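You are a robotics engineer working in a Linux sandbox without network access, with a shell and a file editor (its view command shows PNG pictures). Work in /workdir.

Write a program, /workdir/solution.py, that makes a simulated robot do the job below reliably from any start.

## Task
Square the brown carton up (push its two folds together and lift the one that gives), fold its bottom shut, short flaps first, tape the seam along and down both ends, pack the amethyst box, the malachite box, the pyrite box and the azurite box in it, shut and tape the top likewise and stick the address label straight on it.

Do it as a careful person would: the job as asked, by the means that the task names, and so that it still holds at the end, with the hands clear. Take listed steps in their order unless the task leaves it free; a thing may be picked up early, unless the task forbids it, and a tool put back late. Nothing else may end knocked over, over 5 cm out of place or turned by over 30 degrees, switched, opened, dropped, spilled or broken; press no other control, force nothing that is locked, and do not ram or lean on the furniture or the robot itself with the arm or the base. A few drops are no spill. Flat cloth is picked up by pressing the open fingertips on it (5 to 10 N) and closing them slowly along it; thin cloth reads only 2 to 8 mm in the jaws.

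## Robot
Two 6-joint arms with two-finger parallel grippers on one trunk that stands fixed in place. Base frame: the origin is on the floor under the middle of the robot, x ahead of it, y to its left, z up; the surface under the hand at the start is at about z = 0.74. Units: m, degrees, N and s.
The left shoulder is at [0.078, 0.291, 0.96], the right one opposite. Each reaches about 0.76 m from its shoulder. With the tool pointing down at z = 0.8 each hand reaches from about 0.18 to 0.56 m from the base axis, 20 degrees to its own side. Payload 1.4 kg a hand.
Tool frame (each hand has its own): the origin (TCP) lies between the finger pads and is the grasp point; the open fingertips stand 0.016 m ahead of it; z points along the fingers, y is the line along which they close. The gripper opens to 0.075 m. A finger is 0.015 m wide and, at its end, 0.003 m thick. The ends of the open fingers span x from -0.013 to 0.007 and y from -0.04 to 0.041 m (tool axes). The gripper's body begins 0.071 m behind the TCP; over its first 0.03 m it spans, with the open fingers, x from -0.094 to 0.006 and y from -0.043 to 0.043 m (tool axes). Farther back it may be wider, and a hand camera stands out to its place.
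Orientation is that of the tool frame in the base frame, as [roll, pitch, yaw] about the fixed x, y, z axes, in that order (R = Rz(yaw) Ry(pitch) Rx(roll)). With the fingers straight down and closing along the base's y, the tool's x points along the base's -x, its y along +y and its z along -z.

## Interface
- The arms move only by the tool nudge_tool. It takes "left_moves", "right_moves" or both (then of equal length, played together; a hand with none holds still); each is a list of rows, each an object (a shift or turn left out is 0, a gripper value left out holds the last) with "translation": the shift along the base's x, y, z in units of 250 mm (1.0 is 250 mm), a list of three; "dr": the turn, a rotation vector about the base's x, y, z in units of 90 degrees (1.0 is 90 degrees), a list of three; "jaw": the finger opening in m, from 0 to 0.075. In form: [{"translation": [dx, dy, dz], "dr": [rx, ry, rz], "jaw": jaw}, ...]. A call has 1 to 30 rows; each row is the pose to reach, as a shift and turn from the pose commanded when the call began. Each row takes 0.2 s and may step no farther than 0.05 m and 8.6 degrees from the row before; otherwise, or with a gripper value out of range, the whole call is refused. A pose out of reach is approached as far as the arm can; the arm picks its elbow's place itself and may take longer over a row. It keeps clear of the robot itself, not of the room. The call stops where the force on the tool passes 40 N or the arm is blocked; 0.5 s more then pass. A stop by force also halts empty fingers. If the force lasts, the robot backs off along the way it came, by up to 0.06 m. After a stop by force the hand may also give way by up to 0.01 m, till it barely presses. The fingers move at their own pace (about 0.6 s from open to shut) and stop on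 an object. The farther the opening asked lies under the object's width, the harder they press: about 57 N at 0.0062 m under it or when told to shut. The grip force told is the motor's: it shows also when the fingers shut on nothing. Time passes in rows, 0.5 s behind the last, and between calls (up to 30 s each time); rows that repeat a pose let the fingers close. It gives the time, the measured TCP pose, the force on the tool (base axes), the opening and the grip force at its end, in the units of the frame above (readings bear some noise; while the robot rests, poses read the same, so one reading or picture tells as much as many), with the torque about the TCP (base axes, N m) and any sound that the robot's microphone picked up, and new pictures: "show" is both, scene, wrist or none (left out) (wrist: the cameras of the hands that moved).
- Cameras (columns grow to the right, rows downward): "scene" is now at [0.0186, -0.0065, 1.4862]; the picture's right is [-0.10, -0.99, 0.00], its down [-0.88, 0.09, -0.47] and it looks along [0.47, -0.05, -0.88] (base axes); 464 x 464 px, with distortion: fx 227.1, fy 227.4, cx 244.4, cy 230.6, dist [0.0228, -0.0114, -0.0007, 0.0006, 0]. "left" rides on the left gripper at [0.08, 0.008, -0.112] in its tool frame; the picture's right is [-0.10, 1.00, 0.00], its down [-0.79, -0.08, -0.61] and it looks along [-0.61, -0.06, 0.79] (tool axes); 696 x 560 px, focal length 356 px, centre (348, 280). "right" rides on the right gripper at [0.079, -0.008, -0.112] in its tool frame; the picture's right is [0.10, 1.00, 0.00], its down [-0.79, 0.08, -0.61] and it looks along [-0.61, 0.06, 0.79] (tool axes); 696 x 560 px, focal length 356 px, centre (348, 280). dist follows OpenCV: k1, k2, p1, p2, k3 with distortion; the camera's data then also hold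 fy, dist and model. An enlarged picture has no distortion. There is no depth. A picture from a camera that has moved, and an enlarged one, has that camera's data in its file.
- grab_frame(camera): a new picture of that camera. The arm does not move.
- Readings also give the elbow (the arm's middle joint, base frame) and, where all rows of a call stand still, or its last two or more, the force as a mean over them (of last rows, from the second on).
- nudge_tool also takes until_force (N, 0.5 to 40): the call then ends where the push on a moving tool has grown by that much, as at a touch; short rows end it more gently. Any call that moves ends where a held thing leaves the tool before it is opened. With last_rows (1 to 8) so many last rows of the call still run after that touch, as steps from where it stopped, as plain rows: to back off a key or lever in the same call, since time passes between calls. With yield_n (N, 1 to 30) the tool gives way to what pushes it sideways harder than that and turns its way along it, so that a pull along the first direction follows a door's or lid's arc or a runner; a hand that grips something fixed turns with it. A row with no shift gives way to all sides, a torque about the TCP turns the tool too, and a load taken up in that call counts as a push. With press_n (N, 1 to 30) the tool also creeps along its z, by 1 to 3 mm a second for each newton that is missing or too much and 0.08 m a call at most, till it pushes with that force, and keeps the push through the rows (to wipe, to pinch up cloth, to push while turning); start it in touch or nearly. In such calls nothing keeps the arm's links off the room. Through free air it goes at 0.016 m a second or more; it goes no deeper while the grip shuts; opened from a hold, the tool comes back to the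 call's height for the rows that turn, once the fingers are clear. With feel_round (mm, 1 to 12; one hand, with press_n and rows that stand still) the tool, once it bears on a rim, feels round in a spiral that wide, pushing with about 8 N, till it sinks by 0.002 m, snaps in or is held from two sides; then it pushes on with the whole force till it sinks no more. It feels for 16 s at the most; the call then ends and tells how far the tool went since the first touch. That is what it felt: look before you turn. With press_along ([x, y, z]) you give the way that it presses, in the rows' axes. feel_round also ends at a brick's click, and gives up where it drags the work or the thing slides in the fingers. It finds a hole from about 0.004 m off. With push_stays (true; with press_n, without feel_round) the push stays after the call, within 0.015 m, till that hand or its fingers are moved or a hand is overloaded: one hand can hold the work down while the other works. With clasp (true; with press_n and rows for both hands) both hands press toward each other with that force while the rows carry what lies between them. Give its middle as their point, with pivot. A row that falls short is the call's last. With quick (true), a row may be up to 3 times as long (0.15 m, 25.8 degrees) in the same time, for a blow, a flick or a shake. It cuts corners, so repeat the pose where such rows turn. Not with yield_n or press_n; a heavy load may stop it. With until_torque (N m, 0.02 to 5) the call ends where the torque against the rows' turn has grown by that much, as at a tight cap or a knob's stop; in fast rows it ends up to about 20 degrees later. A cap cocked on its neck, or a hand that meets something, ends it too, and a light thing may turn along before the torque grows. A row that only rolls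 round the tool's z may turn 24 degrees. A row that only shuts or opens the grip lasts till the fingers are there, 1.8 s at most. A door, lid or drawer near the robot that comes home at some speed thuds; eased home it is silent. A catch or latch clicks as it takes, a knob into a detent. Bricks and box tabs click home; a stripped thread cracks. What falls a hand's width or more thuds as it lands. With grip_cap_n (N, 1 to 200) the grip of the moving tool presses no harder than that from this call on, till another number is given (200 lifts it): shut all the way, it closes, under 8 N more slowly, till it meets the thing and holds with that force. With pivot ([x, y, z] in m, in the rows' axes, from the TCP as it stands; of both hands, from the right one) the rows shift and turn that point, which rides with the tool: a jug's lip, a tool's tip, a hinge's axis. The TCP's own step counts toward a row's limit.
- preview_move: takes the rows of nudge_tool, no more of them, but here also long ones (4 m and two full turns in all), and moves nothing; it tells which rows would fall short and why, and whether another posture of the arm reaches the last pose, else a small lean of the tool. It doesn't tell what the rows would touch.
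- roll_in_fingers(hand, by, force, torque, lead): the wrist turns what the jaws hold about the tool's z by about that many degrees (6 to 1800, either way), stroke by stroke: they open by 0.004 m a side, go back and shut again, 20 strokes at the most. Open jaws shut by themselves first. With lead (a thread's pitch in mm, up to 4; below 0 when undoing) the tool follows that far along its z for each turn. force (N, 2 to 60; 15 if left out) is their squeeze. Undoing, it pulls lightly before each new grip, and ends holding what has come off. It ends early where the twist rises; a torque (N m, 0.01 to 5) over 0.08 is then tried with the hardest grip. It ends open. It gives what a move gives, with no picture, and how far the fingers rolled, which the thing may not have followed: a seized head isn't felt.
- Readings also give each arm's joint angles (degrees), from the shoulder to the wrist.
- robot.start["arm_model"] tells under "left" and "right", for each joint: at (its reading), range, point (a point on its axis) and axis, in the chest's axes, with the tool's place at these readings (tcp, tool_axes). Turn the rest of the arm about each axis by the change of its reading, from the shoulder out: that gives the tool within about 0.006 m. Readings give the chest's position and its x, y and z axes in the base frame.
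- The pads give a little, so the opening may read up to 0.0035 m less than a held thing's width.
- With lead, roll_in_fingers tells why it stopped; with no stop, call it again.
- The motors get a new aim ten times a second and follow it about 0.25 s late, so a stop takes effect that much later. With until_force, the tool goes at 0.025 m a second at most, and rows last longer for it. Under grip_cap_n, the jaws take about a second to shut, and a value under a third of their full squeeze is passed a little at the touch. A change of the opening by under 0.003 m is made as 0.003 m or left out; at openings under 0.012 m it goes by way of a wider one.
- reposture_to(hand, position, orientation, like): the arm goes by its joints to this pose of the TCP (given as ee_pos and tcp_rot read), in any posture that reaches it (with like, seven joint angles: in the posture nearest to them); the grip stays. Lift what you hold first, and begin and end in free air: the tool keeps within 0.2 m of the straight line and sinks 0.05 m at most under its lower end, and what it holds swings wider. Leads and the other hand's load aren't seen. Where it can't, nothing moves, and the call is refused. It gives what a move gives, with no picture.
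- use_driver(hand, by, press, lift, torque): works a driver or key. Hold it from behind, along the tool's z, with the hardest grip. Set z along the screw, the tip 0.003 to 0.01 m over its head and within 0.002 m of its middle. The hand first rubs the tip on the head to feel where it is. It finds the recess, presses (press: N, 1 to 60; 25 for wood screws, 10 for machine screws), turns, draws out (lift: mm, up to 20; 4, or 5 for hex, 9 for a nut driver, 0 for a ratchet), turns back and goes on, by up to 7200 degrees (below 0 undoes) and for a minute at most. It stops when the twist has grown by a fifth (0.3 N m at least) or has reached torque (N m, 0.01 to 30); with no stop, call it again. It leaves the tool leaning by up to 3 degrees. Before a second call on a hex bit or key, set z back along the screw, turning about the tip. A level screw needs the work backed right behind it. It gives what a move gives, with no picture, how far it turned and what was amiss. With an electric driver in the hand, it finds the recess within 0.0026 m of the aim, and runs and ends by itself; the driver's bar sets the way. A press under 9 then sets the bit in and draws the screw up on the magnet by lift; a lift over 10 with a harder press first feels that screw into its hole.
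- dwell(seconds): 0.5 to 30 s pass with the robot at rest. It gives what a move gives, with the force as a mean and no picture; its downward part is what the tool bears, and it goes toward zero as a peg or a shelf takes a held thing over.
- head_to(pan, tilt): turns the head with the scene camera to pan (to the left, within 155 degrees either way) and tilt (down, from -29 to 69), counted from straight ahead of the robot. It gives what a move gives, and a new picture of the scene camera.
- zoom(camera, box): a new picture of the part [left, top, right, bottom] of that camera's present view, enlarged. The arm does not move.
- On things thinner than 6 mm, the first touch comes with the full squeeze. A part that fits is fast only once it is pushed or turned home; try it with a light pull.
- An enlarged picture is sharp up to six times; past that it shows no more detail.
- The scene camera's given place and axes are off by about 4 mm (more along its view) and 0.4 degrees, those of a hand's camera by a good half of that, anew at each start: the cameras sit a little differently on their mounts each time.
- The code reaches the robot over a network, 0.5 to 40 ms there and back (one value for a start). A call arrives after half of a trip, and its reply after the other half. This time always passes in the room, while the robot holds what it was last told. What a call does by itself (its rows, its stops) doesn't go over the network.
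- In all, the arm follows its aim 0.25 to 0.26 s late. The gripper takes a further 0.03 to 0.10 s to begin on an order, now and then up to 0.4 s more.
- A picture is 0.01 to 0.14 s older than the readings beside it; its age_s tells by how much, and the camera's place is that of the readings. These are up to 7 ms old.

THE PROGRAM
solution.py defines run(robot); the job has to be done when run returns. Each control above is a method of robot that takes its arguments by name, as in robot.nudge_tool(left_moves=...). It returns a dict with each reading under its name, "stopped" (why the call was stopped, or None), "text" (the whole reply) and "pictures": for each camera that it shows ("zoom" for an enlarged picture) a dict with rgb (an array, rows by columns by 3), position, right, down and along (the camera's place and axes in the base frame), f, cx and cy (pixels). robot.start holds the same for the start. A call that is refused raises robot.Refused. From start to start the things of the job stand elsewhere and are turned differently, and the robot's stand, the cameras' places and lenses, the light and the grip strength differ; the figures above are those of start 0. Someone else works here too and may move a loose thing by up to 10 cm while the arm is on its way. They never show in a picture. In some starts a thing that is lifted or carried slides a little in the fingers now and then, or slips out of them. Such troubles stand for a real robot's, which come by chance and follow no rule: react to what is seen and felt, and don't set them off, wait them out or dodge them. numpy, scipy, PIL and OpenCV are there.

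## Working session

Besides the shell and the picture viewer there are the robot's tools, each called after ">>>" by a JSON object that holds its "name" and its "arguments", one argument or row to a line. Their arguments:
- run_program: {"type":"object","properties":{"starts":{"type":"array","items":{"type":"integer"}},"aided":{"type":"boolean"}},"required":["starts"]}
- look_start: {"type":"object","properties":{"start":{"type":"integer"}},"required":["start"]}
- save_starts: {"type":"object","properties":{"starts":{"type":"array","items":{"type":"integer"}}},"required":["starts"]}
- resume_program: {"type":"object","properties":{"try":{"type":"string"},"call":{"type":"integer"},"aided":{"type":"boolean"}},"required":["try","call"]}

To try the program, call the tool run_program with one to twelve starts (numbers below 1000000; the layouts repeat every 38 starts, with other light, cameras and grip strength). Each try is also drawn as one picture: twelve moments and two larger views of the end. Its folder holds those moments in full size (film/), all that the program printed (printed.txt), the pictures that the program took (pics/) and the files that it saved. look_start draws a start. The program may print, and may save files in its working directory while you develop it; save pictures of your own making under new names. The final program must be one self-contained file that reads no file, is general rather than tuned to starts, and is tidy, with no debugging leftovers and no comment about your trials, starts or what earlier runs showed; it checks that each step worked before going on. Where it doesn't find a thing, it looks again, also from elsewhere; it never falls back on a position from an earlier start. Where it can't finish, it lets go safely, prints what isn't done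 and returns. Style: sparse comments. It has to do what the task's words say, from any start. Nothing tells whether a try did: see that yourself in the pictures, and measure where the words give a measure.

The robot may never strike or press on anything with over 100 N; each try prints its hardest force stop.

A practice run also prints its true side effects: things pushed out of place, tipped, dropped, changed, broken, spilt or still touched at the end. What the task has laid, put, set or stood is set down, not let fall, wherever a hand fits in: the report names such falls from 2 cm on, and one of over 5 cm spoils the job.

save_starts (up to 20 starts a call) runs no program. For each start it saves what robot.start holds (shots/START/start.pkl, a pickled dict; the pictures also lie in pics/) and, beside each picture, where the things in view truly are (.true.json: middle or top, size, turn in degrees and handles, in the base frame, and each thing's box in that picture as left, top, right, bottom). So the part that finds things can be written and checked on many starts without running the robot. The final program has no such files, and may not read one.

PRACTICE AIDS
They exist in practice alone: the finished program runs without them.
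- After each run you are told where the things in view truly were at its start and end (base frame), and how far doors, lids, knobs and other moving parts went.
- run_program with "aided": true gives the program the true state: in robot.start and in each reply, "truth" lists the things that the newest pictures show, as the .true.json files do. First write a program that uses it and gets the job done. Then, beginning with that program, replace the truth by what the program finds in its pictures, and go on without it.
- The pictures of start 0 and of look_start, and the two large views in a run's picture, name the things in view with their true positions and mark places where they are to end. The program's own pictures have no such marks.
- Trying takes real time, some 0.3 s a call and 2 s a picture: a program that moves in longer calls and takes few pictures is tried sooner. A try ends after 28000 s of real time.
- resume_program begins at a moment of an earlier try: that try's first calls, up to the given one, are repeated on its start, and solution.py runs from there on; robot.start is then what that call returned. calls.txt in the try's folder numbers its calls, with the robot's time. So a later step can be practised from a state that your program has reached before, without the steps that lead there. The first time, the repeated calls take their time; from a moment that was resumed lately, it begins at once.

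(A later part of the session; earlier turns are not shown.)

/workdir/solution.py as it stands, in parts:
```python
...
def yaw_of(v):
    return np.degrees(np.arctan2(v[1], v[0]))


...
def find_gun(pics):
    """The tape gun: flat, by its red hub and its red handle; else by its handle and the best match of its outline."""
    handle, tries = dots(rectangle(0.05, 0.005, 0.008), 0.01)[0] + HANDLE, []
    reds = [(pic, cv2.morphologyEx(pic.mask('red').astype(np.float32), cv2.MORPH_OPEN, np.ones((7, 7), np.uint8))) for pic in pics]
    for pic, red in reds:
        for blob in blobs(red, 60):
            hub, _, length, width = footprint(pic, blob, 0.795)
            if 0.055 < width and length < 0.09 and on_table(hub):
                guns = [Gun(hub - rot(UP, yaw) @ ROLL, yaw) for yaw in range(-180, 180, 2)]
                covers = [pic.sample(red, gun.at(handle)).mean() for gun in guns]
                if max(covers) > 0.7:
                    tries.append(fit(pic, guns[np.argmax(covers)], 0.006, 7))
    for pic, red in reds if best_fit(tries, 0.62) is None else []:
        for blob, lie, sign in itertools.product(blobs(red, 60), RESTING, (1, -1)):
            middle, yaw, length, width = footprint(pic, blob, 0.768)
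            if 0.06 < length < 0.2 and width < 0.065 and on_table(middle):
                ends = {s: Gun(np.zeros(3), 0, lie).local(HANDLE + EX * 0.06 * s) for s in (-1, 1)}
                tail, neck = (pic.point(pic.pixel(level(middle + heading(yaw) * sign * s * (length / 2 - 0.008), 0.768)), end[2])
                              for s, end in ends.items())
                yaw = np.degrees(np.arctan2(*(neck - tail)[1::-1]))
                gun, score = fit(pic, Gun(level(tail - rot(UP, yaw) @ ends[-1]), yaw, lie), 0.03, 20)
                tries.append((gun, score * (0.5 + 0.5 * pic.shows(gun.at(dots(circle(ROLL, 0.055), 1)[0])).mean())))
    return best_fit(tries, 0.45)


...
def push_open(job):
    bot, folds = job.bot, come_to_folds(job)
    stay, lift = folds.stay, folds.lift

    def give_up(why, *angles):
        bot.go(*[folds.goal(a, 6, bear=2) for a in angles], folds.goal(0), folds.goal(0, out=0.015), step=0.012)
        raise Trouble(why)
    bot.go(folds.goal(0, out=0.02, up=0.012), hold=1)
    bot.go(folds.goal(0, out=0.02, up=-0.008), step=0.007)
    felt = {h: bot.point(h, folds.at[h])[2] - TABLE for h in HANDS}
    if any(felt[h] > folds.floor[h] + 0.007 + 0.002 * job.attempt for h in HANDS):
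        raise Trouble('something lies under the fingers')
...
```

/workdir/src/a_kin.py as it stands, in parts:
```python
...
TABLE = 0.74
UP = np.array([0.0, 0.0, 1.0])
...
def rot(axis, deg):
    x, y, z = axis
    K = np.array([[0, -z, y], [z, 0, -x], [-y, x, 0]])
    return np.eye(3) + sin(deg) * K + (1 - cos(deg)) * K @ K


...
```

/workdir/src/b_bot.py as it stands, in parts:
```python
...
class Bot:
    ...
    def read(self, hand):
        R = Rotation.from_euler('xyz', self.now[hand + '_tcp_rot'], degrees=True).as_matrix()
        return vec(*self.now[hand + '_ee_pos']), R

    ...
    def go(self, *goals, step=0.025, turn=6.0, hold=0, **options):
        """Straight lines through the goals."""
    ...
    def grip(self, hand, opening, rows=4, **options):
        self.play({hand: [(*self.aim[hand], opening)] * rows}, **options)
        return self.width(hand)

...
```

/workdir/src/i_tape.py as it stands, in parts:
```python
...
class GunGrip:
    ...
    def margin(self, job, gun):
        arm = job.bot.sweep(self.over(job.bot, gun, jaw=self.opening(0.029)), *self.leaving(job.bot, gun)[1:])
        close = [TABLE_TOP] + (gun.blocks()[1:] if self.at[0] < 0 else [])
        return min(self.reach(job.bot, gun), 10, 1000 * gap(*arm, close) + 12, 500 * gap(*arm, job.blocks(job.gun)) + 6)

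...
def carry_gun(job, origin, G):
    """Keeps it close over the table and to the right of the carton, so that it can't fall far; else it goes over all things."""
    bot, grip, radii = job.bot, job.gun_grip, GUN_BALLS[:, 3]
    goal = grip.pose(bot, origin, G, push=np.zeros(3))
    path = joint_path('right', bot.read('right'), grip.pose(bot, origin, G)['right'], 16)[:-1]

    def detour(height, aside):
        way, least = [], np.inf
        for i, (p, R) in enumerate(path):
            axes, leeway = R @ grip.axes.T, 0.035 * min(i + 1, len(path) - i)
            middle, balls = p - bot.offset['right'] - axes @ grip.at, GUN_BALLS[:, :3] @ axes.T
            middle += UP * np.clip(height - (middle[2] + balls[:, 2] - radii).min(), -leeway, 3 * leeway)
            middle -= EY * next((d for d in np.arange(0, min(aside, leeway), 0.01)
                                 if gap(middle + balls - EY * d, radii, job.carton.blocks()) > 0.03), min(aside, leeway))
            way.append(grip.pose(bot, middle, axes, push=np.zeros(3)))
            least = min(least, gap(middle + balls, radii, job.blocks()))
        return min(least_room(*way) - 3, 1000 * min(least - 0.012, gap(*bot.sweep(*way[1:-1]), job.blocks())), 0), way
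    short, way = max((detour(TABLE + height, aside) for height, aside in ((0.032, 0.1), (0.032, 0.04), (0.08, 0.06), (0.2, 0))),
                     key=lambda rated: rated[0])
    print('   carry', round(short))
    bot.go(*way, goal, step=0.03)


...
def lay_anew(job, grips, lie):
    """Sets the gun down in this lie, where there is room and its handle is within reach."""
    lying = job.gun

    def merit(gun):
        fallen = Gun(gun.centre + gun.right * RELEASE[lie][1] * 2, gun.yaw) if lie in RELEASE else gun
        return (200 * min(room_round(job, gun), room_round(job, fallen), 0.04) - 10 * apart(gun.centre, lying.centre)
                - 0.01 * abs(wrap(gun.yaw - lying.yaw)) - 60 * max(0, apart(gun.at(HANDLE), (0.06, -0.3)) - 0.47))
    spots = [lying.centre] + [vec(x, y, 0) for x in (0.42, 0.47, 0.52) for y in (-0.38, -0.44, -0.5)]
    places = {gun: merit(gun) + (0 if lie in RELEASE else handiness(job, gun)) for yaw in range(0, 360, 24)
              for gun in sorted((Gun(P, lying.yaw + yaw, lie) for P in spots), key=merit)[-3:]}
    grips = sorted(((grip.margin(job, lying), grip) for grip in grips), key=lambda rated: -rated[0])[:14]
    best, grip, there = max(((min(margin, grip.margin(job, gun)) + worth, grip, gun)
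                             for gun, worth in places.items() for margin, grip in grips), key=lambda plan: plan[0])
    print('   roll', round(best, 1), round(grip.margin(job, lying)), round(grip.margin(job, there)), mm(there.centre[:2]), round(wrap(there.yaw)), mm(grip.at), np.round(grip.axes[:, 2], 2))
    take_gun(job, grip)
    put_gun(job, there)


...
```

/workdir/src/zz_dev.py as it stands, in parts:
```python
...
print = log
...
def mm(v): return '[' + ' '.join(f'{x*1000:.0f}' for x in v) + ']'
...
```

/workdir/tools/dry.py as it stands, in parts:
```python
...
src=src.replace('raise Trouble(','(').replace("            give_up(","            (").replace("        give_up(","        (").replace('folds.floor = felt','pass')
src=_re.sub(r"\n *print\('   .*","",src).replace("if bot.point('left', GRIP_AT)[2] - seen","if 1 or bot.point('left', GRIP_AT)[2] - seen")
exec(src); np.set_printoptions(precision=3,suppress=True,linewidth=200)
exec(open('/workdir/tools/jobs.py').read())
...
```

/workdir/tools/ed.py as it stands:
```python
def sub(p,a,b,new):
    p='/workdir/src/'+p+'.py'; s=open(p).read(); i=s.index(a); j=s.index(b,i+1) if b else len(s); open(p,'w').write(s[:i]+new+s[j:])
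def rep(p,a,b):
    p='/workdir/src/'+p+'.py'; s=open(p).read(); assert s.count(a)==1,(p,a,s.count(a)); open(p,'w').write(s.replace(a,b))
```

```bash
cd /workdir && cat src/h_boxes.py src/j_label.py
```

```text
# ------------------------------------------------------------------- boxes

GRIP_AT = vec(-0.006, 0, 0.008)
BOX_TOP = TABLE + BOX[2]
PACKING_YAW = 30


@dataclass(frozen=True)
class Grip:
    """A way to take a box; turn is counted from fingers that close across its width."""
    hand: str
    turn: float
    lean: float
    side: float = 0.0
    depth: float = 0.006

    @property
    def span(self):
        return BOX[1] if self.turn % 180 == 0 else BOX[0]

    @property
    def jaw(self):
        return min(self.span + 0.024, 0.075)

    def pose(self, bot, box, back=0.0, jaw=None, force=None):
        R = down(box.yaw + self.turn, self.lean, self.side)
        return bot.pose(self.hand, box.place(UP * (BOX_TOP - self.depth)) - unit(R[:, 2] - UP) * back, R, jaw, GRIP_AT, force)

    def margin(self, job, box, blocks):
        """Above 0 where the hand can reach the box so and keeps clear of the blocks."""
        goals = [{self.hand: self.pose(job.bot, box, back, self.jaw)} for back in (0, 0.055)]
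        reach = least_room(*goals)
        return reach - 100 if reach < 0 else min(reach - 5, 1000 * gap(*job.bot.sweep(*goals), blocks) - 6 - job.berth)

    def merit(self, job, box, blocks):
        return min(self.margin(job, box, blocks), 8) - abs(self.lean) / 15 - abs(self.side) / 4 - (self.hand == 'right') - (self.span > 0.05)


PACKING_GRIPS = [Grip('left', turn, lean) for turn in (0, 180) for lean in (0, 8, -8)]
OTHER_GRIPS = [Grip(hand, turn, lean, side, 0.014 - abs(side) / 5000) for hand in HANDS for turn in (0, 180, 90, -90)
               for lean in (0, 15, -15, 30, -30, 42) for side in (0, 10, -10, 20, -20)]


def come_over_box(job, name, grips):
    """Brings open fingers over a box; gives the grip, and the box as that hand's camera sees it."""
    bot = job.bot
    for _ in range(4):
        box = job.boxes[name]
        grip = max(grips, key=lambda g: g.merit(job, box, job.blocks(box)))
        if grip.margin(job, box, job.blocks(box)) < -12 - job.berth:
            raise Trouble(f'the {name} box cannot be reached')
        job.park(*(h for h in HANDS if h != grip.hand))
        job.travel({grip.hand: grip.pose(bot, box, 0.049 + grip.depth, grip.jaw)})
        bot.settle(grip.hand)
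        pic = job.look_from(grip.hand)
        seen, score = fit(pic, box, 0.022, 12, 0.012)
        if score > 0.55 and shows_box(pic, name, seen):
            return grip, seen
        found = find_box([pic], name)
        if found is None or not box.differs(found, 0.01, 8):
            job.look_round()
            found = job.boxes.get(name)
        if found is None:
            raise Trouble(f'the {name} box is gone from the table')
        job.boxes[name] = replace(found, yaw=box.yaw + wrap(found.yaw - box.yaw, 180))
    raise Trouble(f'the {name} box does not stay put')


def take_box(job, name, grips):
    """Lifts a box; gives the grip."""
    bot = job.bot
    grip, seen = come_over_box(job, name, grips)
    hand = grip.hand
    for _ in range(3):
        bot.go({hand: grip.pose(bot, seen, 0.022 + grip.depth)})
        bot.settle(hand)
        closer, score = fit(job.look_from(hand), seen, 0.013, 5, 0.008)
        print('   take', name, grip, mm(seen.centre - job.boxes[name].centre), round(score, 2), mm(closer.centre - seen.centre))
        seen = closer if score > 0.5 else seen
        bot.go({hand: grip.pose(bot, seen, 0.017 + grip.depth)}, {hand: grip.pose(bot, seen)}, step=0.01)
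        bot.settle(hand)
        if bot.lag(hand)[2] < 0.008:
            break
    else:
        job.berth += 8
        raise Trouble(f'the fingers do not get round the {name} box')
    job.berth = 0
    if abs(bot.grip(hand, 0, rows=7, grip_cap_n=14) - grip.span) > 0.007:
        raise Trouble(f'the {name} box is not in the fingers')
    R = grip.pose(bot, seen)[1]
    corners = np.array([(x, y, grip.depth - z) for x in (-0.02, 0.02) for y in (-0.011, 0.011) for z in (0.019, 0.009)])
    bot.load[hand] = (np.column_stack([corners @ rot(UP, seen.yaw).T @ R + GRIP_AT, np.full(8, 0.014)]),)
    del job.boxes[name]
    job.held_box = seen, grip
    bot.go({hand: grip.pose(bot, seen, 0.055)}, step=0.012)
    return grip


def check_held(job, grip):
    if abs(job.bot.width(grip.hand) - grip.span) > 0.007:
        job.bot.load[grip.hand] = ()
        raise Trouble('a box slipped from the fingers')


def plan_move(job, name, balls):
    """A place for a box where it is out of the way and easy to take, and a grip that brings it there."""
    bot, box = job.bot, job.boxes[name]
    near, crowded = job.blocks(box), job.blocks(box) + room_for_work(job)
    pic = job.look((0.4, 0.2, TABLE), 0.7)
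    plain = cv2.blur(((np.abs(pic.light) < 0.55) & (np.abs(pic.yellow - 0.35) < 0.2)).astype(np.float32), (3, 3))
    patch = np.array([(x, y, TABLE) for x in np.linspace(-0.04, 0.04, 7) for y in np.linspace(-0.04, 0.04, 7)])

    def cost(trial):
        nearest = min(distance(trial.centre, other) for other in (job.label, job.gun, *job.boxes.values()) if other is not box)
        if trial.centre[0] < job.table_from + 0.05 or nearest < 0.055 or distance(trial.centre, job.carton) < 0.04:
            return np.inf
        seen = trial.place(patch)[pic.shows(trial.place(patch), job.blocks())]
        return (apart(trial.centre, (0.36, 0.2)) + 2 * max(0, 0.085 - nearest) + in_the_way(job, trial, balls, crowded, 0.008)
                + (1 - pic.sample(plain, seen).mean() if len(seen) > 20 else 0.2))
    places = [Box(vec(x, y, 0), yaw) for x in np.arange(0.22, 0.55, 0.025) for y in np.arange(-0.05, 0.43, 0.025) for yaw in (0, -45)]
    places = sorted(((cost(trial), trial) for trial in places), key=lambda rated: rated[0])
    plans = []
    for grip in sorted(OTHER_GRIPS, key=lambda g: -g.merit(job, box, near))[:8]:
        fits = ((price, there) for price, trial in places if price < np.inf
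                for there in (trial, replace(trial, yaw=trial.yaw + 180)) if grip.margin(job, there, near) > 0)
        price, there = next(fits, (np.inf, None))
        plans.append((price - 0.05 * grip.merit(job, box, near), there, grip))
    price, there, grip = min(plans, key=lambda plan: plan[0])
    if there is None:
        raise Trouble(f'there is no free place for the {name} box')
    return there, grip


def room_for_work(job):
    return Carton(job.spot, PACKING_YAW, 'upright').blocks()


def in_the_way(job, box, balls, blocks, spare=0.0):
    return (gap(*balls, box.blocks()) < 0.012 + spare or distance(job.spot, box) < 0.145 + spare
            or max(grip.margin(job, box, blocks) for grip in PACKING_GRIPS) < spare * 400)


def put_box(job, there, grip):
    bot, hand = job.bot, grip.hand
    job.travel({hand: grip.pose(bot, there, 0.055)}, pace=0.025)
    check_held(job, grip)
    bot.go({hand: grip.pose(bot, there, 0.012)}, {hand: grip.pose(bot, there, 0, force=-UP * 3)}, step=0.008)
    bot.load[hand] = ()
    bot.grip(hand, grip.jaw)
    bot.go({hand: grip.pose(bot, there, 0.06)}, step=0.015)


def clear_boxes(job, balls=(np.zeros((1, 3)), 0.0)):
    """Moves the boxes that lie in the way, or where they could not be taken for packing; tells whether there were any."""
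    moved = False
    for name in sorted(job.boxes, key=lambda n: apart(job.boxes[n].centre, (0.06, 0.3))):
        if in_the_way(job, job.boxes[name], balls, job.label.blocks() + room_for_work(job)):
            job.park()
            there, grip = plan_move(job, name, balls)
            put_box(job, there, take_box(job, name, [grip]))
            job.boxes[name], moved = there, True
    if moved:
        job.look_round()
    return moved


# Row, and how far to the right a box goes down and is let go: the second of a row slides up to the first.
# So all keep to the middle, where the short flaps don't reach.
SLOTS = ((-1, 0.022, 0.022), (-1, -0.046, -0.028), (1, 0.022, 0.022), (1, -0.046, -0.028))
OVER_CARTON = (-0.015, 0.012, 0.96)


def stow_pose(bot, grip, carton, row, right, outward, height):
    """The left hand with its camera outside the nearer long wall, leaning only as far as its reach asks."""
    P = carton.at(right, outward * row, height - carton.hinge)
    for side in range(0, 29, 2):
        pose = bot.pose('left', P, rot(carton.ahead, -side) @ down(carton.yaw - 90 * (1 + row), grip.lean), None, GRIP_AT)
        if room('left', pose) > 6:
            break
    return {'left': pose}


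def stow(job, grip, row, first, last):
    bot = job.bot
    rest = BOX_TOP - grip.depth + 0.008

    def path(carton, *points):
        return [stow_pose(bot, grip, carton, row, *point) for point in points]

    def rise(carton, right):
        bot.go(*path(carton, (right, 0.037, 0.81), (right, 0.035, 0.85), (right / 2, 0.022, 0.895), OVER_CARTON), step=0.015)
    for _ in range(3):
        job.travel(path(job.carton, OVER_CARTON)[0], pace=0.025)
        bot.settle('left')
        check_held(job, grip)
        seen, score = fit_rim(job.look_from('left'), job.carton)
        print('   stow', round(score, 2), mm(rot(UP, -seen.yaw) @ (seen.centre - job.carton.centre)), round(seen.yaw - job.carton.yaw))
        if score > 0.28:
            bot.go(*path(seen, (first / 2, 0.012, 0.925), (first, 0.022, 0.895), (first, 0.036, 0.855)), step=0.015)
            bot.settle('left')
            bot.go(*path(seen, (first, 0.038, 0.82), (first, 0.037, rest + 0.013)), step=0.008, hold=1)
            print('   at', mm(rot(UP, -seen.yaw) @ (bot.point('left', GRIP_AT) - seen.centre)))
            if bot.point('left', GRIP_AT)[2] - seen.centre[2] < rest + 0.026:
                break
            rise(seen, first)
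        job.park('left')
        job.see_carton()
    else:
        raise Trouble('a box does not go into the carton')
    bot.go(*path(seen, (last, 0.036, rest + 0.013), (last, 0.036, rest - 0.003)), step=0.006)
    print('   at', mm(rot(UP, -seen.yaw) @ (bot.point('left', GRIP_AT) - seen.centre)))
    check_held(job, grip)
    bot.load['left'] = ()
    bot.grip('left', BOX[1] + 0.007, rows=5)
    rise(seen, last)
    return job.look_from('left'), seen


def pack(job):
    straighten(job, PACKING_YAW)
    job.look_round()
    for _ in range(10):
        if not job.boxes:
            return
        margins = {name: max(grip.margin(job, box, job.blocks(box)) for grip in PACKING_GRIPS) for name, box in job.boxes.items()}
        name = max(margins, key=margins.get)
        if margins[name] < -3 and clear_boxes(job):
            continue
        close = stow(job, take_box(job, name, PACKING_GRIPS), *SLOTS[len(job.packed)])
        print('   in', inside(job.bot))
        if lies_inside(*close, name):
            job.packed.append(name)
        job.look_round()
    raise Trouble('a box does not stay in the carton')


# ------------------------------------------------------------------- label

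NEARING = ((-0.035, 0.03, 0.03), (-0.03, 0.015, 0.03), (-0.018, 0.01, 0.03), (0.016, -0.008, 0.03))
PEELING = ((0.012, 0.002), (0, 0.007), (-0.02, 0.012), (-0.045, 0.03), (-0.075, 0.06), (-0.095, 0.1))
LAYING = ((0.02, 0.085), (0.022, 0.07), (0.012, 0.05), (0.004, 0.03), (0, 0.012), (0, 0.006))


def pinching(bot, P, yaw, flip, jaw):
    """The left hand slanting down to P with one finger over the other; flip tells which."""
    return {'left': bot.pose('left', P, frame(heading(yaw) * cos(36) - UP * sin(36), -UP * flip), jaw, vec(-0.003, 0, 0.016))}


def at_label(bot, label, flip, inward, up=0.0, jaw=None):
    return pinching(bot, label.place((inward - LABEL[0] / 2, 0, LABEL_Z + up)), label.yaw, flip, jaw)


def label_place(job, carton, right=0.0, up=0.0):
    """A point over the label's place, between the seam and the carton's front wall."""
    return carton.at(right, 0.02 * job.label_side, up + 0.002)


def laying(job, carton, flip, right, up, jaw=None, twist=0.0):
    return pinching(job.bot, label_place(job, carton, right - 0.04, up), carton.yaw - 90 - twist, flip, jaw)


def pressing(job, carton, right, up, force=0.0):
    return {'right': job.bot.pose('right', label_place(job, carton, right, up), down(carton.yaw / 2, 10, 25), 0, force=-UP * force)}


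def plan_label(job):
    """Where the carton should stand, and the flip of the hand, so that the label can be both taken and laid."""
    bot, others = job.bot, job.blocks(job.carton) + job.gun_home.blocks()
    taking = {flip: [at_label(bot, job.label, flip, *where)['left'] for where in NEARING + PEELING] for flip in (1, -1)}
    reach = {flip: min(room('left', pose) for pose in poses) for flip, poses in taking.items()}
    swept = {flip: bot.sweep(*({'left': pose} for pose in poses)) for flip, poses in taking.items()}

    def margin(carton, flip):
        least = min(reach[flip], 1000 * gap(*swept[flip], carton.blocks()) - 6)
        if least < -8:
            return least
        goals = [laying(job, carton, flip, *where, twist=twist) for where in (LAYING[0], (-0.08, 0.06)) for twist in (-5, 5)]
        least = min(least, least_room(*goals, pressing(job, carton, 0.035, 0.035), pressing(job, carton, -0.04, 0.035)))
        if carton is job.carton or least < 0:
            return least
        clasp = Clasp(carton.middle, carton.yaw, best_pitch(bot, job.carton, carton))
        return min(least, clasp.reach(bot), 1000 * gap(*bot.sweep(clasp.goal(bot, out=0.03)), others),
                   1000 * gap(level(carton.centre, 0.78)[None], 0.13, others))
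    places = [replace(job.carton, centre=job.spot + vec(x, y, 0), yaw=yaw) for x in np.arange(-0.03, 0.1, 0.03)
              for y in np.arange(0, -0.14, -0.025) for yaw in (0, 20, 30) if job.spot[0] + x > job.table_from + 0.08]
    places.sort(key=lambda carton: apart(carton.centre, job.spot) + carton.yaw / 600)
    rated = []
    for plan in itertools.product([job.carton, *places], (1, -1)):
        rated.append((margin(*plan), plan))
        if rated[-1][0] >= min(7, max(reach.values())):
            break
    return max(rated, key=lambda r: r[0])[1]


def take_label(job):
    bot = job.bot

    def at(label, *where):
        return at_label(bot, label, job.label_flip, *where)
    for _ in range(3):
        job.park()
        job.label = job.find('label', find_label, job.label, 0.35)
        there, job.label_flip = plan_label(job)
        print('   plan', mm(there.centre), round(there.yaw), job.label_flip)
        if there is not job.carton:
            job.spot = level(there.centre)
            straighten(job, there.yaw, 5)
            job.park()
        job.travel(at(job.label, *NEARING[0]))
        bot.go(at(job.label, *NEARING[1]))
        bot.settle('left')
        seen, score = fit(job.look_from('left'), job.label, 0.018, 10, 0.014)
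        print('   label', round(score, 2), mm(seen.centre - job.label.centre), round(seen.yaw - job.label.yaw))
        if score > 0.5:
            break
    else:
        raise Trouble('the label does not stay put')
    bot.go(at(seen, *NEARING[2]))
    bot.settle('left')
    pic = job.look_from('left')
    first = seen
    seen = fit_tilted(pic, fit(pic, seen, 0.008, 4, 0.008)[0], vec(-LABEL[0] / 2, 0, LABEL_Z))
    print('   label', mm((seen.centre - first.centre) @ rot(UP, seen.yaw)), round(seen.yaw - first.yaw))
    inward, up, jaw = NEARING[3]
    for less in (0, 0.008):
        bot.go(at(seen, inward - less, up + less / 2, jaw), step=0.008, hold=1)
        bot.settle('left')
        if bot.grip('left', 0, rows=6, grip_cap_n=200) < 0.003:
            break
        bot.grip('left', jaw)
    else:
        raise Trouble('the fingers catch on the feeder')
    job.label_state = 'held'
    bot.go(*[at(seen, *where) for where in PEELING], step=0.01)


def check_label_is_off(job):
    label = find_label([job.look(level(job.label.centre, LABEL_Z), 0.3)])
    if label is not None and not label.differs(job.label, 0.03, 15):
        job.label_state = 'on its feeder'
        raise Trouble('the label did not come off its feeder')


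def lay_label(job):
    """Lays it along the seam; the right hand presses it on before the left lets go."""
    bot, twist = job.bot, 0.0

    def lay(right, up, jaw=None):
        return laying(job, job.carton, job.label_flip, right, up, jaw, twist)
    job.travel(lay(0.02, 0.09), pace=0.025)
    bot.settle('left')
    check_label_is_off(job)
    job.see_carton()
    job.travel(lay(*LAYING[0]))
    bot.settle('left')
    # With the other flip the gripper hides the label.
    if job.label_flip > 0:
        twist = np.clip(held_label_twist(job.look(job.carton.at(0, 0, 0.05), 0.3), bot.point('left'), job.carton.yaw - 90), -5, 5)
    print('   twist', round(twist, 1))
    bot.go(*[lay(*where) for where in LAYING[1:]], step=0.008)
    job.label_state = 'laid'
    press_label(job, 0.035)
    bot.go(lay(0, 0.008, 0.01), hold=3)
    bot.go(lay(-0.04, 0.012), step=0.006)
    bot.go(lay(-0.08, 0.06))


def press_label(job, right):
    job.bot.go({'right': job.bot.shifted('right', UP * 0.05)})
    job.travel(pressing(job, job.carton, right, 0.035))
    job.bot.go(pressing(job, job.carton, right, 0.004), pressing(job, job.carton, right, 0, 5), step=0.012)


def stick_label(job):
    if job.label_state == 'on its feeder':
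        take_label(job)
    if job.label_state == 'held':
        lay_label(job)
    job.park('left')
    for right in (0, -0.04):
        press_label(job, right)
    job.bot.go({'right': job.bot.shifted('right', UP * 0.07)})
    job.park()
    check_label_is_off(job)
    label = find_label([job.see_carton()], job.carton.hinge + 0.003)
    print('   stuck', label and (mm(label.centre - job.carton.centre), round(label.yaw - job.carton.yaw)))
    if label is None or apart(label.centre, label_place(job, job.carton)) > 0.035 or abs(wrap(label.yaw - job.carton.yaw + 90, 180)) > 10:
        raise Trouble('the label is not straight on the carton')
```

```bash
cd /workdir && cat tools/build.py && cat > /tmp/e4.py <<'EOF'
exec(open('/workdir/tools/ed.py').read())
rep('j_label',"    first = seen\n","")
rep('j_label',"    print('   label', mm((seen.centre - first.centre) @ rot(UP, seen.yaw)), round(seen.yaw - first.yaw))\n","")
rep('i_tape',"""    best, grip, there = max(((min(margin, grip.margin(job, gun)) + worth, grip, gun)
                             for gun, worth in places.items() for margin, grip in grips), key=lambda plan: plan[0])
    print('   roll', round(best, 1), ""","""    _, grip, there = max(((min(margin, grip.margin(job, gun)) + worth, grip, gun)
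                          for gun, worth in places.items() for margin, grip in grips), key=lambda plan: plan[0])
    print('   roll', """)
rep('i_tape',"""    short, way = max((detour(TABLE + height, aside) for height, aside in ((0.032, 0.1), (0.032, 0.04), (0.08, 0.06), (0.2, 0))),
                     key=lambda rated: rated[0])
    print('   carry', round(short))
    bot.go(*way, goal, step=0.03)""","""    ways = (detour(TABLE + height, aside) for height, aside in ((0.032, 0.1), (0.032, 0.04), (0.08, 0.06), (0.2, 0)))
    bot.go(*max(ways, key=lambda rated: rated[0])[1], goal, step=0.03)""")
EOF
python3 /tmp/e4.py; cat src/a_kin.py
```

```text
#!/usr/bin/env python3
# build.py            final program;   build.py dev [python lines...]   with the dev hooks
import sys,glob
parts=[f for f in sorted(glob.glob('/workdir/src/*.py')) if len(sys.argv)>1 or 'zz_' not in f]
s=''.join(open(f).read() for f in parts)+''.join(a+'\n' for a in sys.argv[2:])
compile(s,'solution.py','exec')
open('/workdir/solution.py','w').write(s)
print('built',len(s.splitlines()),'lines')
"""Erects a carton, tapes its bottom, packs four boxes, tapes its top and labels it."""
import functools
import itertools
import re
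from dataclasses import dataclass, replace

import cv2
import numpy as np
from scipy.optimize import minimize
from scipy.spatial.transform import Rotation

TABLE = 0.74
UP = np.array([0.0, 0.0, 1.0])
EX = np.array([1.0, 0.0, 0.0])
EY = np.array([0.0, 1.0, 0.0])


# ---------------------------------------------------------------- geometry

def vec(*a):
    return np.array(a, float)


def unit(v):
    v = np.asarray(v, float)
    return v / np.linalg.norm(v)


def cos(deg):
    return np.cos(np.radians(deg))


def sin(deg):
    return np.sin(np.radians(deg))


def rot(axis, deg):
    x, y, z = axis
    K = np.array([[0, -z, y], [z, 0, -x], [-y, x, 0]])
    return np.eye(3) + sin(deg) * K + (1 - cos(deg)) * K @ K


def rotvec(R):
    return Rotation.from_matrix(R).as_rotvec()


def from_rotvec(v):
    return Rotation.from_rotvec(v).as_matrix()


def angle_of(R):
    return np.degrees(np.linalg.norm(rotvec(R)))


def wrap(deg, period=360.0):
    return (deg + period / 2) % period - period / 2


def heading(deg):
    return vec(cos(deg), sin(deg), 0)


def level(p, z=0.0):
    return vec(p[0], p[1], z)


def apart(p, q):
    return np.hypot(p[0] - q[0], p[1] - q[1])


def yaw_of(v):
    return np.degrees(np.arctan2(v[1], v[0]))


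def frame(z, y):
    """Tool axes with the fingers along z, closing as nearly as can be along y."""
    z = unit(z)
    y = unit(y - z * (z @ y))
    return np.column_stack([np.cross(y, z), y, z])


def down(yaw=0.0, lean=0.0, side=0.0):
    """Fingers down, turned by yaw; lean swings the tips ahead, side swings them to the left."""
    return rot(UP, yaw) @ rot(EX, side) @ rot(EY, -lean) @ np.diag([-1.0, 1.0, -1.0])


# -------------------------------------------------------------- kinematics

UPPER, FORE, FORE_BEND, WRIST, TOOL_Z, TOOL_X = 0.264, 0.2522, 13.76, 0.0741, 0.1662, 0.044
LIMITS = np.array([[-148, 173], [-88, 118], [2, 175], [-88, 88], [2, 178], [-118, 118]], float)
SIDE = {'left': 1.0, 'right': -1.0}


def links(hand, q):
    """Shoulder, elbow, wrist, wrist centre, TCP and tool axes at six joint angles."""
    s = SIDE[hand]
    A = rot(UP, -s * q[0])
    shoulder = vec(0.06, 0.3 * s, 0.96) + A @ vec(0.02, 0, 0)
    elbow = shoulder + A @ rot(EY, q[1]) @ UP * UPPER
    wrist = elbow + A @ rot(EY, q[1] + q[2] - FORE_BEND) @ UP * FORE
    B = A @ rot(EY, q[1] + q[2] + q[3])
    centre = wrist + B @ UP * WRIST
    R = B @ rot(EX, -s * (q[4] - 90)) @ rot(UP, -s * q[5])
    return shoulder, elbow, wrist, centre, centre + R @ vec(TOOL_X, 0, TOOL_Z), R


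def joints(hand, p, R):
    """Joint angles for a tool pose and how many degrees they keep from their ends (below 0: out of reach)."""
    s = SIDE[hand]
    w = p - R @ vec(TOOL_X, 0, TOOL_Z) - vec(0.06, 0.3 * s, 0.96)
    az = np.arctan2(w[1], w[0])
    c, n = np.cos(az), np.sin(az)
    M = np.array([[c, n, 0], [-n, c, 0], [0, 0, 1]]) @ R
    pitch = np.arctan2(M[0, 2], M[2, 2])
    if pitch < -np.pi / 2:
        pitch += 2 * np.pi
    swing = np.arcsin(np.clip(M[1, 2], -1, 1))
    roll = np.arctan2(M[1, 0], M[1, 1])
    r = np.hypot(w[0], w[1]) - 0.02 - WRIST * np.sin(pitch)
    h = w[2] - WRIST * np.cos(pitch)
    d = np.hypot(r, h)
    bend = np.arccos(np.clip((d * d - UPPER ** 2 - FORE ** 2) / (2 * UPPER * FORE), -1, 1))
    q1 = np.degrees(np.arctan2(r, h) - np.arctan2(FORE * np.sin(bend), UPPER + FORE * np.cos(bend)))
    q2 = np.degrees(bend) + FORE_BEND
    q = vec(-s * np.degrees(az), q1, q2, np.degrees(pitch) - q1 - q2, 90 + s * np.degrees(swing), -s * np.degrees(roll))
    return q, min((q - LIMITS[:, 0]).min(), (LIMITS[:, 1] - q).min(), (UPPER + FORE - 0.004 - d) * 1000)


def jacobian(hand, q):
    """Shift and turn of the tool for each radian of each joint."""
    p, R = links(hand, q)[4:]
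    cols = []
    for k in range(6):
        p1, R1 = links(hand, q + 0.01 * np.eye(6)[k])[4:]
        cols.append(np.r_[p1 - p, rotvec(R1 @ R.T)] / np.radians(0.01))
    return np.array(cols).T


STIFFNESS = vec(80, 80, 80, 10, 10, 10)


def loaded(hand, p, R, force, torque=None):
    """The aim at which the soft joints hold the pose while the tool gives this force (at the fingertips if no torque)."""
    q = joints(hand, p, R)[0]
    if torque is None:
        torque = np.cross(R @ vec(0, 0, 0.012), force)
    return links(hand, q + np.degrees(jacobian(hand, q).T @ np.r_[force, torque] / STIFFNESS))[4:]
```

```bash
cd /workdir && cat > tools/build.py <<'EOF'
#!/usr/bin/env python3
# build.py            final program;   build.py dev [python lines...]   with the dev hooks
import sys,glob,re
dev=len(sys.argv)>1
parts=[f for f in sorted(glob.glob('/workdir/src/*.py')) if dev or 'zz_' not in f]
s=''.join(open(f).read() for f in parts)+''.join(a+'\n' for a in sys.argv[2:])
if not dev: s=re.sub(r"\n *print\('   .*","",s)
compile(s,'solution.py','exec')
open('/workdir/solution.py','w').write(s)
print('built',len(s.splitlines()),'lines')
EOF
python3 tools/build.py && grep -n "print(" solution.py; python3 - <<'EOF'
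import ast,re,builtins
s=open('/workdir/solution.py').read(); t=ast.parse(s)
names=[n.id for n in ast.walk(t) if isinstance(n,ast.Name) and isinstance(n.ctx,ast.Load)]+[n.attr for n in ast.walk(t) if isinstance(n,ast.Attribute) and isinstance(n.ctx,ast.Load)]
for n in ast.walk(t):
    if isinstance(n,(ast.FunctionDef,ast.ClassDef)) and n.name not in names: print('unused def',n.name)
for n in t.body:
    if isinstance(n,ast.Assign):
        for x in ast.walk(n.targets[0]):
            if isinstance(x,ast.Name) and x.id not in names: print('unused const',x.id)
for f in ast.walk(t):
    if isinstance(f,ast.FunctionDef):
        st={n.id for n in ast.walk(f) if isinstance(n,ast.Name) and isinstance(n.ctx,ast.Store)}|{a.arg for a in f.args.args}
        ld={n.id for n in ast.walk(f) if isinstance(n,ast.Name) and isinstance(n.ctx,ast.Load)}
        if st-ld-{'_','self'}: print('unused in',f.name,st-ld-{'_','self'})
stored={n.id for n in ast.walk(t) if isinstance(n,ast.Name) and isinstance(n.ctx,ast.Store)}|{n.name for n in ast.walk(t) if isinstance(n,(ast.FunctionDef,ast.ClassDef))}|{a.arg for a in ast.walk(t) if isinstance(a,ast.arg)}|{(a.asname or a.name) for a in ast.walk(t) if isinstance(a,ast.alias)}|{h.name for h in ast.walk(t) if isinstance(h,ast.ExceptHandler)}
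print('undefined',{n.id for n in ast.walk(t) if isinstance(n,ast.Name)}-stored-set(dir(builtins)))
print('longest',max(map(len,s.splitlines())))
EOF
```

```text
built 2491 lines
674:def footprint(pic, outline, z):
773:            middle, yaw, length, width = footprint(pic, slot, TABLE + 0.011)
793:            middle, yaw, length, width = footprint(pic, blob, TABLE + BOX[2] - 0.004)
807:            middle, yaw, length, width = footprint(pic, blob, z)
819:            hub, _, length, width = footprint(pic, blob, 0.795)
827:            middle, yaw, length, width = footprint(pic, blob, 0.768)
2414:        print(trouble)
2477:            print(f'{what}: {trouble}')
2489:            print('Not done: ' + '; '.join(what for what, _ in STEPS[done:]))
2491:    print('All done.')
unused def yaw_of
unused def __init__
unused def __init__
unused def __init__
unused def __init__
unused in push_open {'lift'}
unused in plan_move {'bot'}
undefined set()
longest 148
```

```bash
cd /workdir && cat > /tmp/e5.py <<'EOF'
exec(open('/workdir/tools/ed.py').read())
rep('d_eye',"yaw = np.degrees(np.arctan2(*(neck - tail)[1::-1]))","yaw = yaw_of(neck - tail)")
rep('f_open',"    stay, lift = folds.stay, folds.lift\n","    stay = folds.stay\n")
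rep('h_boxes',"""    bot, box = job.bot, job.boxes[name]
    near, crowded""","""    box = job.boxes[name]
    near, crowded""")
EOF
python3 /tmp/e5.py; python3 tools/build.py; cp solution.py old/final_a.py
```

```text
built 2491 lines
```

>>> {"name": "run_program", "arguments": {
  "starts": [100,110,102,120,114,116,121,122,126,127,134,143]
}}

```text
start 100: the program ran to its end; ended at 562 s after 314 calls; force stops 0; side effects: none; picture: runs/110_start100/film.png
truly, at the start (base frame, m): brown carton middle [0.407, -0.127, 0.742], turned -84.0 degrees; amethyst box middle [0.248, 0.316, 0.757], turned -72.0 degrees; brown carton inside top [0.366, -0.131, 0.813], turned -84.0 degrees; malachite box middle [0.256, 0.211, 0.757], turned 106.0 degrees; pyrite box middle [0.358, 0.106, 0.757], turned 151.0 degrees; azurite box middle [0.251, 0.088, 0.757], turned 54.0 degrees; address label middle [0.516, 0.072, 0.815], turned -72.0 degrees; brown carton left bottom flap middle [0.324, -0.1, 0.748], turned to 0.0 degrees (shut 90.0, open 0.0); brown carton front bottom flap middle [0.324, -0.136, 0.742], turned to 0.0 degrees (shut 90.0, open 0.0); brown carton left wall middle [0.404, -0.092, 0.748], turned to 2.0 degrees (shut 90.0, open 0.0); label feeder middle [0.54, 0.08, 0.777], turned -72.0 degrees; brown carton back bottom flap middle [0.339, -0.275, 0.751], turned to 0.0 degrees (shut 90.0, open 0.0); brown carton left top flap middle [0.483, -0.083, 0.748], turned to 0.0 degrees (shut 90.0, open 0.0); brown carton front top flap middle [0.491, -0.118, 0.742], turned to 0.0 degrees (shut 90.0, open 0.0); brown carton back wall middle [0.423, -0.266, 0.751], turned to 178.0 degrees (shut 90.0, open 0.0); brown carton back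 top flap middle [0.506, -0.257, 0.751], turned to 0.0 degrees (shut 90.0, open 0.0)
truly, at the end (base frame, m): brown carton middle [0.395, -0.128, 0.742], turned -89.0 degrees; amethyst box middle [0.248, 0.316, 0.757], turned -72.0 degrees; brown carton inside top [0.353, -0.129, 0.813], turned -89.0 degrees; malachite box middle [0.256, 0.211, 0.757], turned 106.0 degrees; pyrite box middle [0.369, 0.31, 0.757], turned 179.0 degrees; azurite box middle [0.368, 0.217, 0.757], turned -2.0 degrees; address label middle [0.516, 0.072, 0.815], turned -72.0 degrees; red tape gun middle [0.373, -0.465, 0.769], turned 20.0 degrees; brown carton right bottom flap middle [0.317, -0.246, 0.813], turned to -0.0 degrees (shut 90.0, open 0.0); brown carton right wall middle [0.397, -0.244, 0.813], turned to 82.0 degrees (shut 90.0, open 0.0); brown carton back bottom flap middle [0.311, -0.149, 0.883], turned to 1.5 degrees (shut 90.0, open 0.0); brown carton back wall middle [0.395, -0.147, 0.884], turned to 98.0 degrees (shut 90.0, open 0.0); brown carton right top flap middle [0.477, -0.242, 0.813], turned to -0.0 degrees (shut 90.0, open 0.0); brown carton front bottom flap middle [0.311, -0.129, 0.742], turned to 1.2 degrees (shut 90.0, open 0.0)
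truly, parts that move: brown carton left bottom flap turns from 90 (shut) to 0 (open) degrees: 0 at the start, 0 to 0 on the way, 0 at the end; brown carton front bottom flap turns from 90 (shut) to 0 (open) degrees: 0 at the start, 0 to 1.2 on the way, 1.2 at the end; brown carton left wall turns from 90 (shut) to 0 (open) degrees: 2 at the start, 2 to 135 on the way, 82 at the end; brown carton back bottom flap turns from 90 (shut) to 0 (open) degrees: 0 at the start, 0 to 3.9 on the way, 1.5 at the end; brown carton left top flap turns from 90 (shut) to 0 (open) degrees: 0 at the start, 0 to 0.9 on the way, 0.5 at the end; brown carton front top flap turns from 90 (shut) to 0 (open) degrees: 0 at the start, 0 to 0.2 on the way, 0.2 at the end; brown carton back wall turns from 90 (shut) to 0 (open) degrees: 178 at the start, 45 to 178 on the way, 98 at the end; brown carton back top flap turns from 90 (shut) to 0 (open) degrees: 0 at the start, 0 to 0 on the way, 0 at the end
square the carton up: a move ended early: stopped in row 5 (left hand): the held thing left the tool; the commanded pose is now the measured one
stand it bottom up: the flap is not in the fingers
stand it bottom up: the flap is not in the fingers
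stand it bottom up: the flap is not in the fingers
stand it bottom up: the flap is not in the fingers
stand it bottom up: the flap is not in the fingers
stand it bottom up: the flap is not in the fingers
stand it bottom up: the flap is not in the fingers
stand it bottom up: the flap is not in the fingers
Not done: stand it bottom up; fold the short flaps (bottom); fold the long flaps (bottom); tape one end (bottom); turn the carton round (bottom); tape the other end (bottom); turn it upright; pack the boxes; fold the short flaps (top); fold the long flaps (top); tape one end (top); turn the carton round (top); tape the other end (top); stick the label on; put the tape gun back

start 110: the program ran to its end; ended at 1271 s after 679 calls; force stops 0; side effects: none; picture: runs/110_start110/film.png
truly, at the start (base frame, m): brown carton middle [0.456, -0.227, 0.742], turned -76.0 degrees; amethyst box middle [0.484, 0.016, 0.757], turned -49.0 degrees; malachite box middle [0.4, 0.151, 0.757], turned 49.0 degrees; pyrite box middle [0.494, 0.102, 0.757], turned 165.0 degrees; azurite box middle [0.497, 0.212, 0.757], turned 86.0 degrees; address label middle [0.656, -0.002, 0.815], turned -96.0 degrees; brown carton left bottom flap middle [0.37, -0.213, 0.748], turned to 0.0 degrees (shut 90.0, open 0.0); brown carton front bottom flap middle [0.375, -0.248, 0.742], turned to 0.0 degrees (shut 90.0, open 0.0); brown carton left wall middle [0.447, -0.193, 0.748], turned to 2.0 degrees (shut 90.0, open 0.0); brown carton left top flap middle [0.525, -0.173, 0.748], turned to 0.0 degrees (shut 90.0, open 0.0); brown carton front top flap middle [0.537, -0.206, 0.742], turned to 0.0 degrees (shut 90.0, open 0.0); brown carton back bottom flap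 middle [0.41, -0.383, 0.751], turned to 0.0 degrees (shut 90.0, open 0.0); brown carton back wall middle [0.491, -0.363, 0.751], turned to 178.0 degrees (shut 90.0, open 0.0); brown carton back top flap middle [0.572, -0.342, 0.751], turned to 0.0 degrees (shut 90.0, open 0.0); label feeder middle [0.681, -0.005, 0.777], turned -96.0 degrees
truly, at the end (base frame, m): brown carton middle [0.512, -0.115, 0.79], turned -89.0 degrees; address label middle [0.456, -0.12, 0.84], turned 180.0 degrees; brown carton right wall middle [0.441, -0.223, 0.79], turned to 89.9 degrees (shut 90.0, open 0.0); brown carton back wall middle [0.369, -0.117, 0.79], turned to 90.1 degrees (shut 90.0, open 0.0)
truly, parts that move: brown carton left bottom flap turns from 90 (shut) to 0 (open) degrees: 0 at the start, 0 to 165.8 on the way, 89.7 at the end; brown carton front bottom flap turns from 90 (shut) to 0 (open) degrees: 0 at the start, 0 to 90.7 on the way, 90 at the end; brown carton left wall turns from 90 (shut) to 0 (open) degrees: 2 at the start, 2 to 135 on the way, 89.9 at the end; brown carton left top flap turns from 90 (shut) to 0 (open) degrees: 0 at the start, 0 to 165.4 on the way, 106.1 at the end; brown carton front top flap turns from 90 (shut) to 0 (open) degrees: 0 at the start, -0.1 to 91.5 on the way, 91.5 at the end; brown carton back bottom flap turns from 90 (shut) to 0 (open) degrees: 0 at the start, -9.4 to 91.5 on the way, 90 at the end; brown carton back wall turns from 90 (shut) to 0 (open) degrees: 178 at the start, 45 to 178 on the way, 90.1 at the end; brown carton back top flap turns from 90 (shut) to 0 (open) degrees: 0 at the start, -11.6 to 91.6 on the way, 91.3 at the end
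All done.

start 102: the program ran to its end; ended at 1256 s after 744 calls; force stops 0; side effects: none; picture: runs/110_start102/film.png
truly, at the start (base frame, m): brown carton middle [0.464, -0.06, 0.742], turned -118.0 degrees; amethyst box middle [0.31, 0.19, 0.757], turned 86.0 degrees; brown carton inside top [0.427, -0.041, 0.813], turned -118.0 degrees; malachite box middle [0.365, 0.312, 0.757], turned -3.0 degrees; pyrite box middle [0.436, 0.116, 0.757], turned -78.0 degrees; azurite box middle [0.462, 0.255, 0.757], turned -83.0 degrees; address label middle [0.606, 0.159, 0.815], turned -82.0 degrees; brown carton back bottom flap middle [0.325, -0.145, 0.751], turned to 0.0 degrees (shut 90.0, open 0.0); brown carton front bottom flap middle [0.39, -0.021, 0.742], turned to 0.0 degrees (shut 90.0, open 0.0); brown carton left bottom flap middle [0.41, 0.008, 0.748], turned to 0.0 degrees (shut 90.0, open 0.0); brown carton back wall middle [0.399, -0.184, 0.751], turned to 178.0 degrees (shut 90.0, open 0.0); brown carton left wall middle [0.48, -0.029, 0.748], turned to 2.0 degrees (shut 90.0, open 0.0); brown carton back top flap middle [0.473, -0.223, 0.751], turned to 0.0 degrees (shut 90.0, open 0.0); brown carton front top flap middle [0.538, -0.099, 0.742], turned to 0.0 degrees (shut 90.0, open 0.0); brown carton left top flap middle [0.551, -0.066, 0.748], turned to 0.0 degrees (shut 90.0, open 0.0); label feeder middle [0.632, 0.162, 0.777], turned -82.0 degrees
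truly, at the end (base frame, m): brown carton middle [0.47, -0.071, 0.859], turned 91.0 degrees; amethyst box middle [0.31, 0.19, 0.757], turned 86.0 degrees; brown carton inside top [0.398, -0.072, 0.901], turned 91.0 degrees; malachite box middle [0.365, 0.312, 0.757], turned -3.0 degrees; pyrite box middle [0.393, 0.2, 0.757], turned -48.0 degrees; azurite box middle [0.462, 0.255, 0.757], turned -83.0 degrees; address label middle [0.606, 0.159, 0.815], turned -82.0 degrees; red tape gun middle [0.434, -0.472, 0.769], turned 16.0 degrees; brown carton left wall middle [0.399, -0.176, 0.859], turned to 88.0 degrees (shut 90.0, open 0.0)
truly, parts that move: brown carton back bottom flap turns from 90 (shut) to 0 (open) degrees: 0 at the start, -7.9 to 88.5 on the way, 87.7 at the end; brown carton front bottom flap turns from 90 (shut) to 0 (open) degrees: 0 at the start, 0 to 91 on the way, 90.3 at the end; brown carton left bottom flap turns from 90 (shut) to 0 (open) degrees: 0 at the start, 0 to 160.8 on the way, 97.2 at the end; brown carton back wall turns from 90 (shut) to 0 (open) degrees: 178 at the start, 45 to 178 on the way, 92 at the end; brown carton left wall turns from 90 (shut) to 0 (open) degrees: 2 at the start, 2 to 135 on the way, 88 at the end; brown carton back top flap turns from 90 (shut) to 0 (open) degrees: 0 at the start, -3.2 to 2.7 on the way, 1.9 at the end; brown carton front top flap turns from 90 (shut) to 0 (open) degrees: 0 at the start, -2.3 to 1.5 on the way, -1 at the end; brown carton left top flap turns from 90 (shut) to 0 (open) degrees: 0 at the start, 0 to 0 on the way, -0 at the end
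stand it bottom up: the flap is not in the fingers
tape one end (bottom): the tape did not take
tape one end (bottom): the tape did not take
turn it upright: the carton did not tip over
turn it upright: the carton did not tip over
turn it upright: the carton did not tip over
turn it upright: the carton did not tip over
turn it upright: the carton did not tip over
turn it upright: the carton did not tip over
turn it upright: the carton did not tip over
turn it upright: the carton did not tip over
Not done: turn it upright; pack the boxes; fold the short flaps (top); fold the long flaps (top); tape one end (top); turn the carton round (top); tape the other end (top); stick the label on; put the tape gun back

start 120: the program ran to its end; ended at 1223 s after 655 calls; force stops 0; side effects: none; picture: runs/110_start120/film.png
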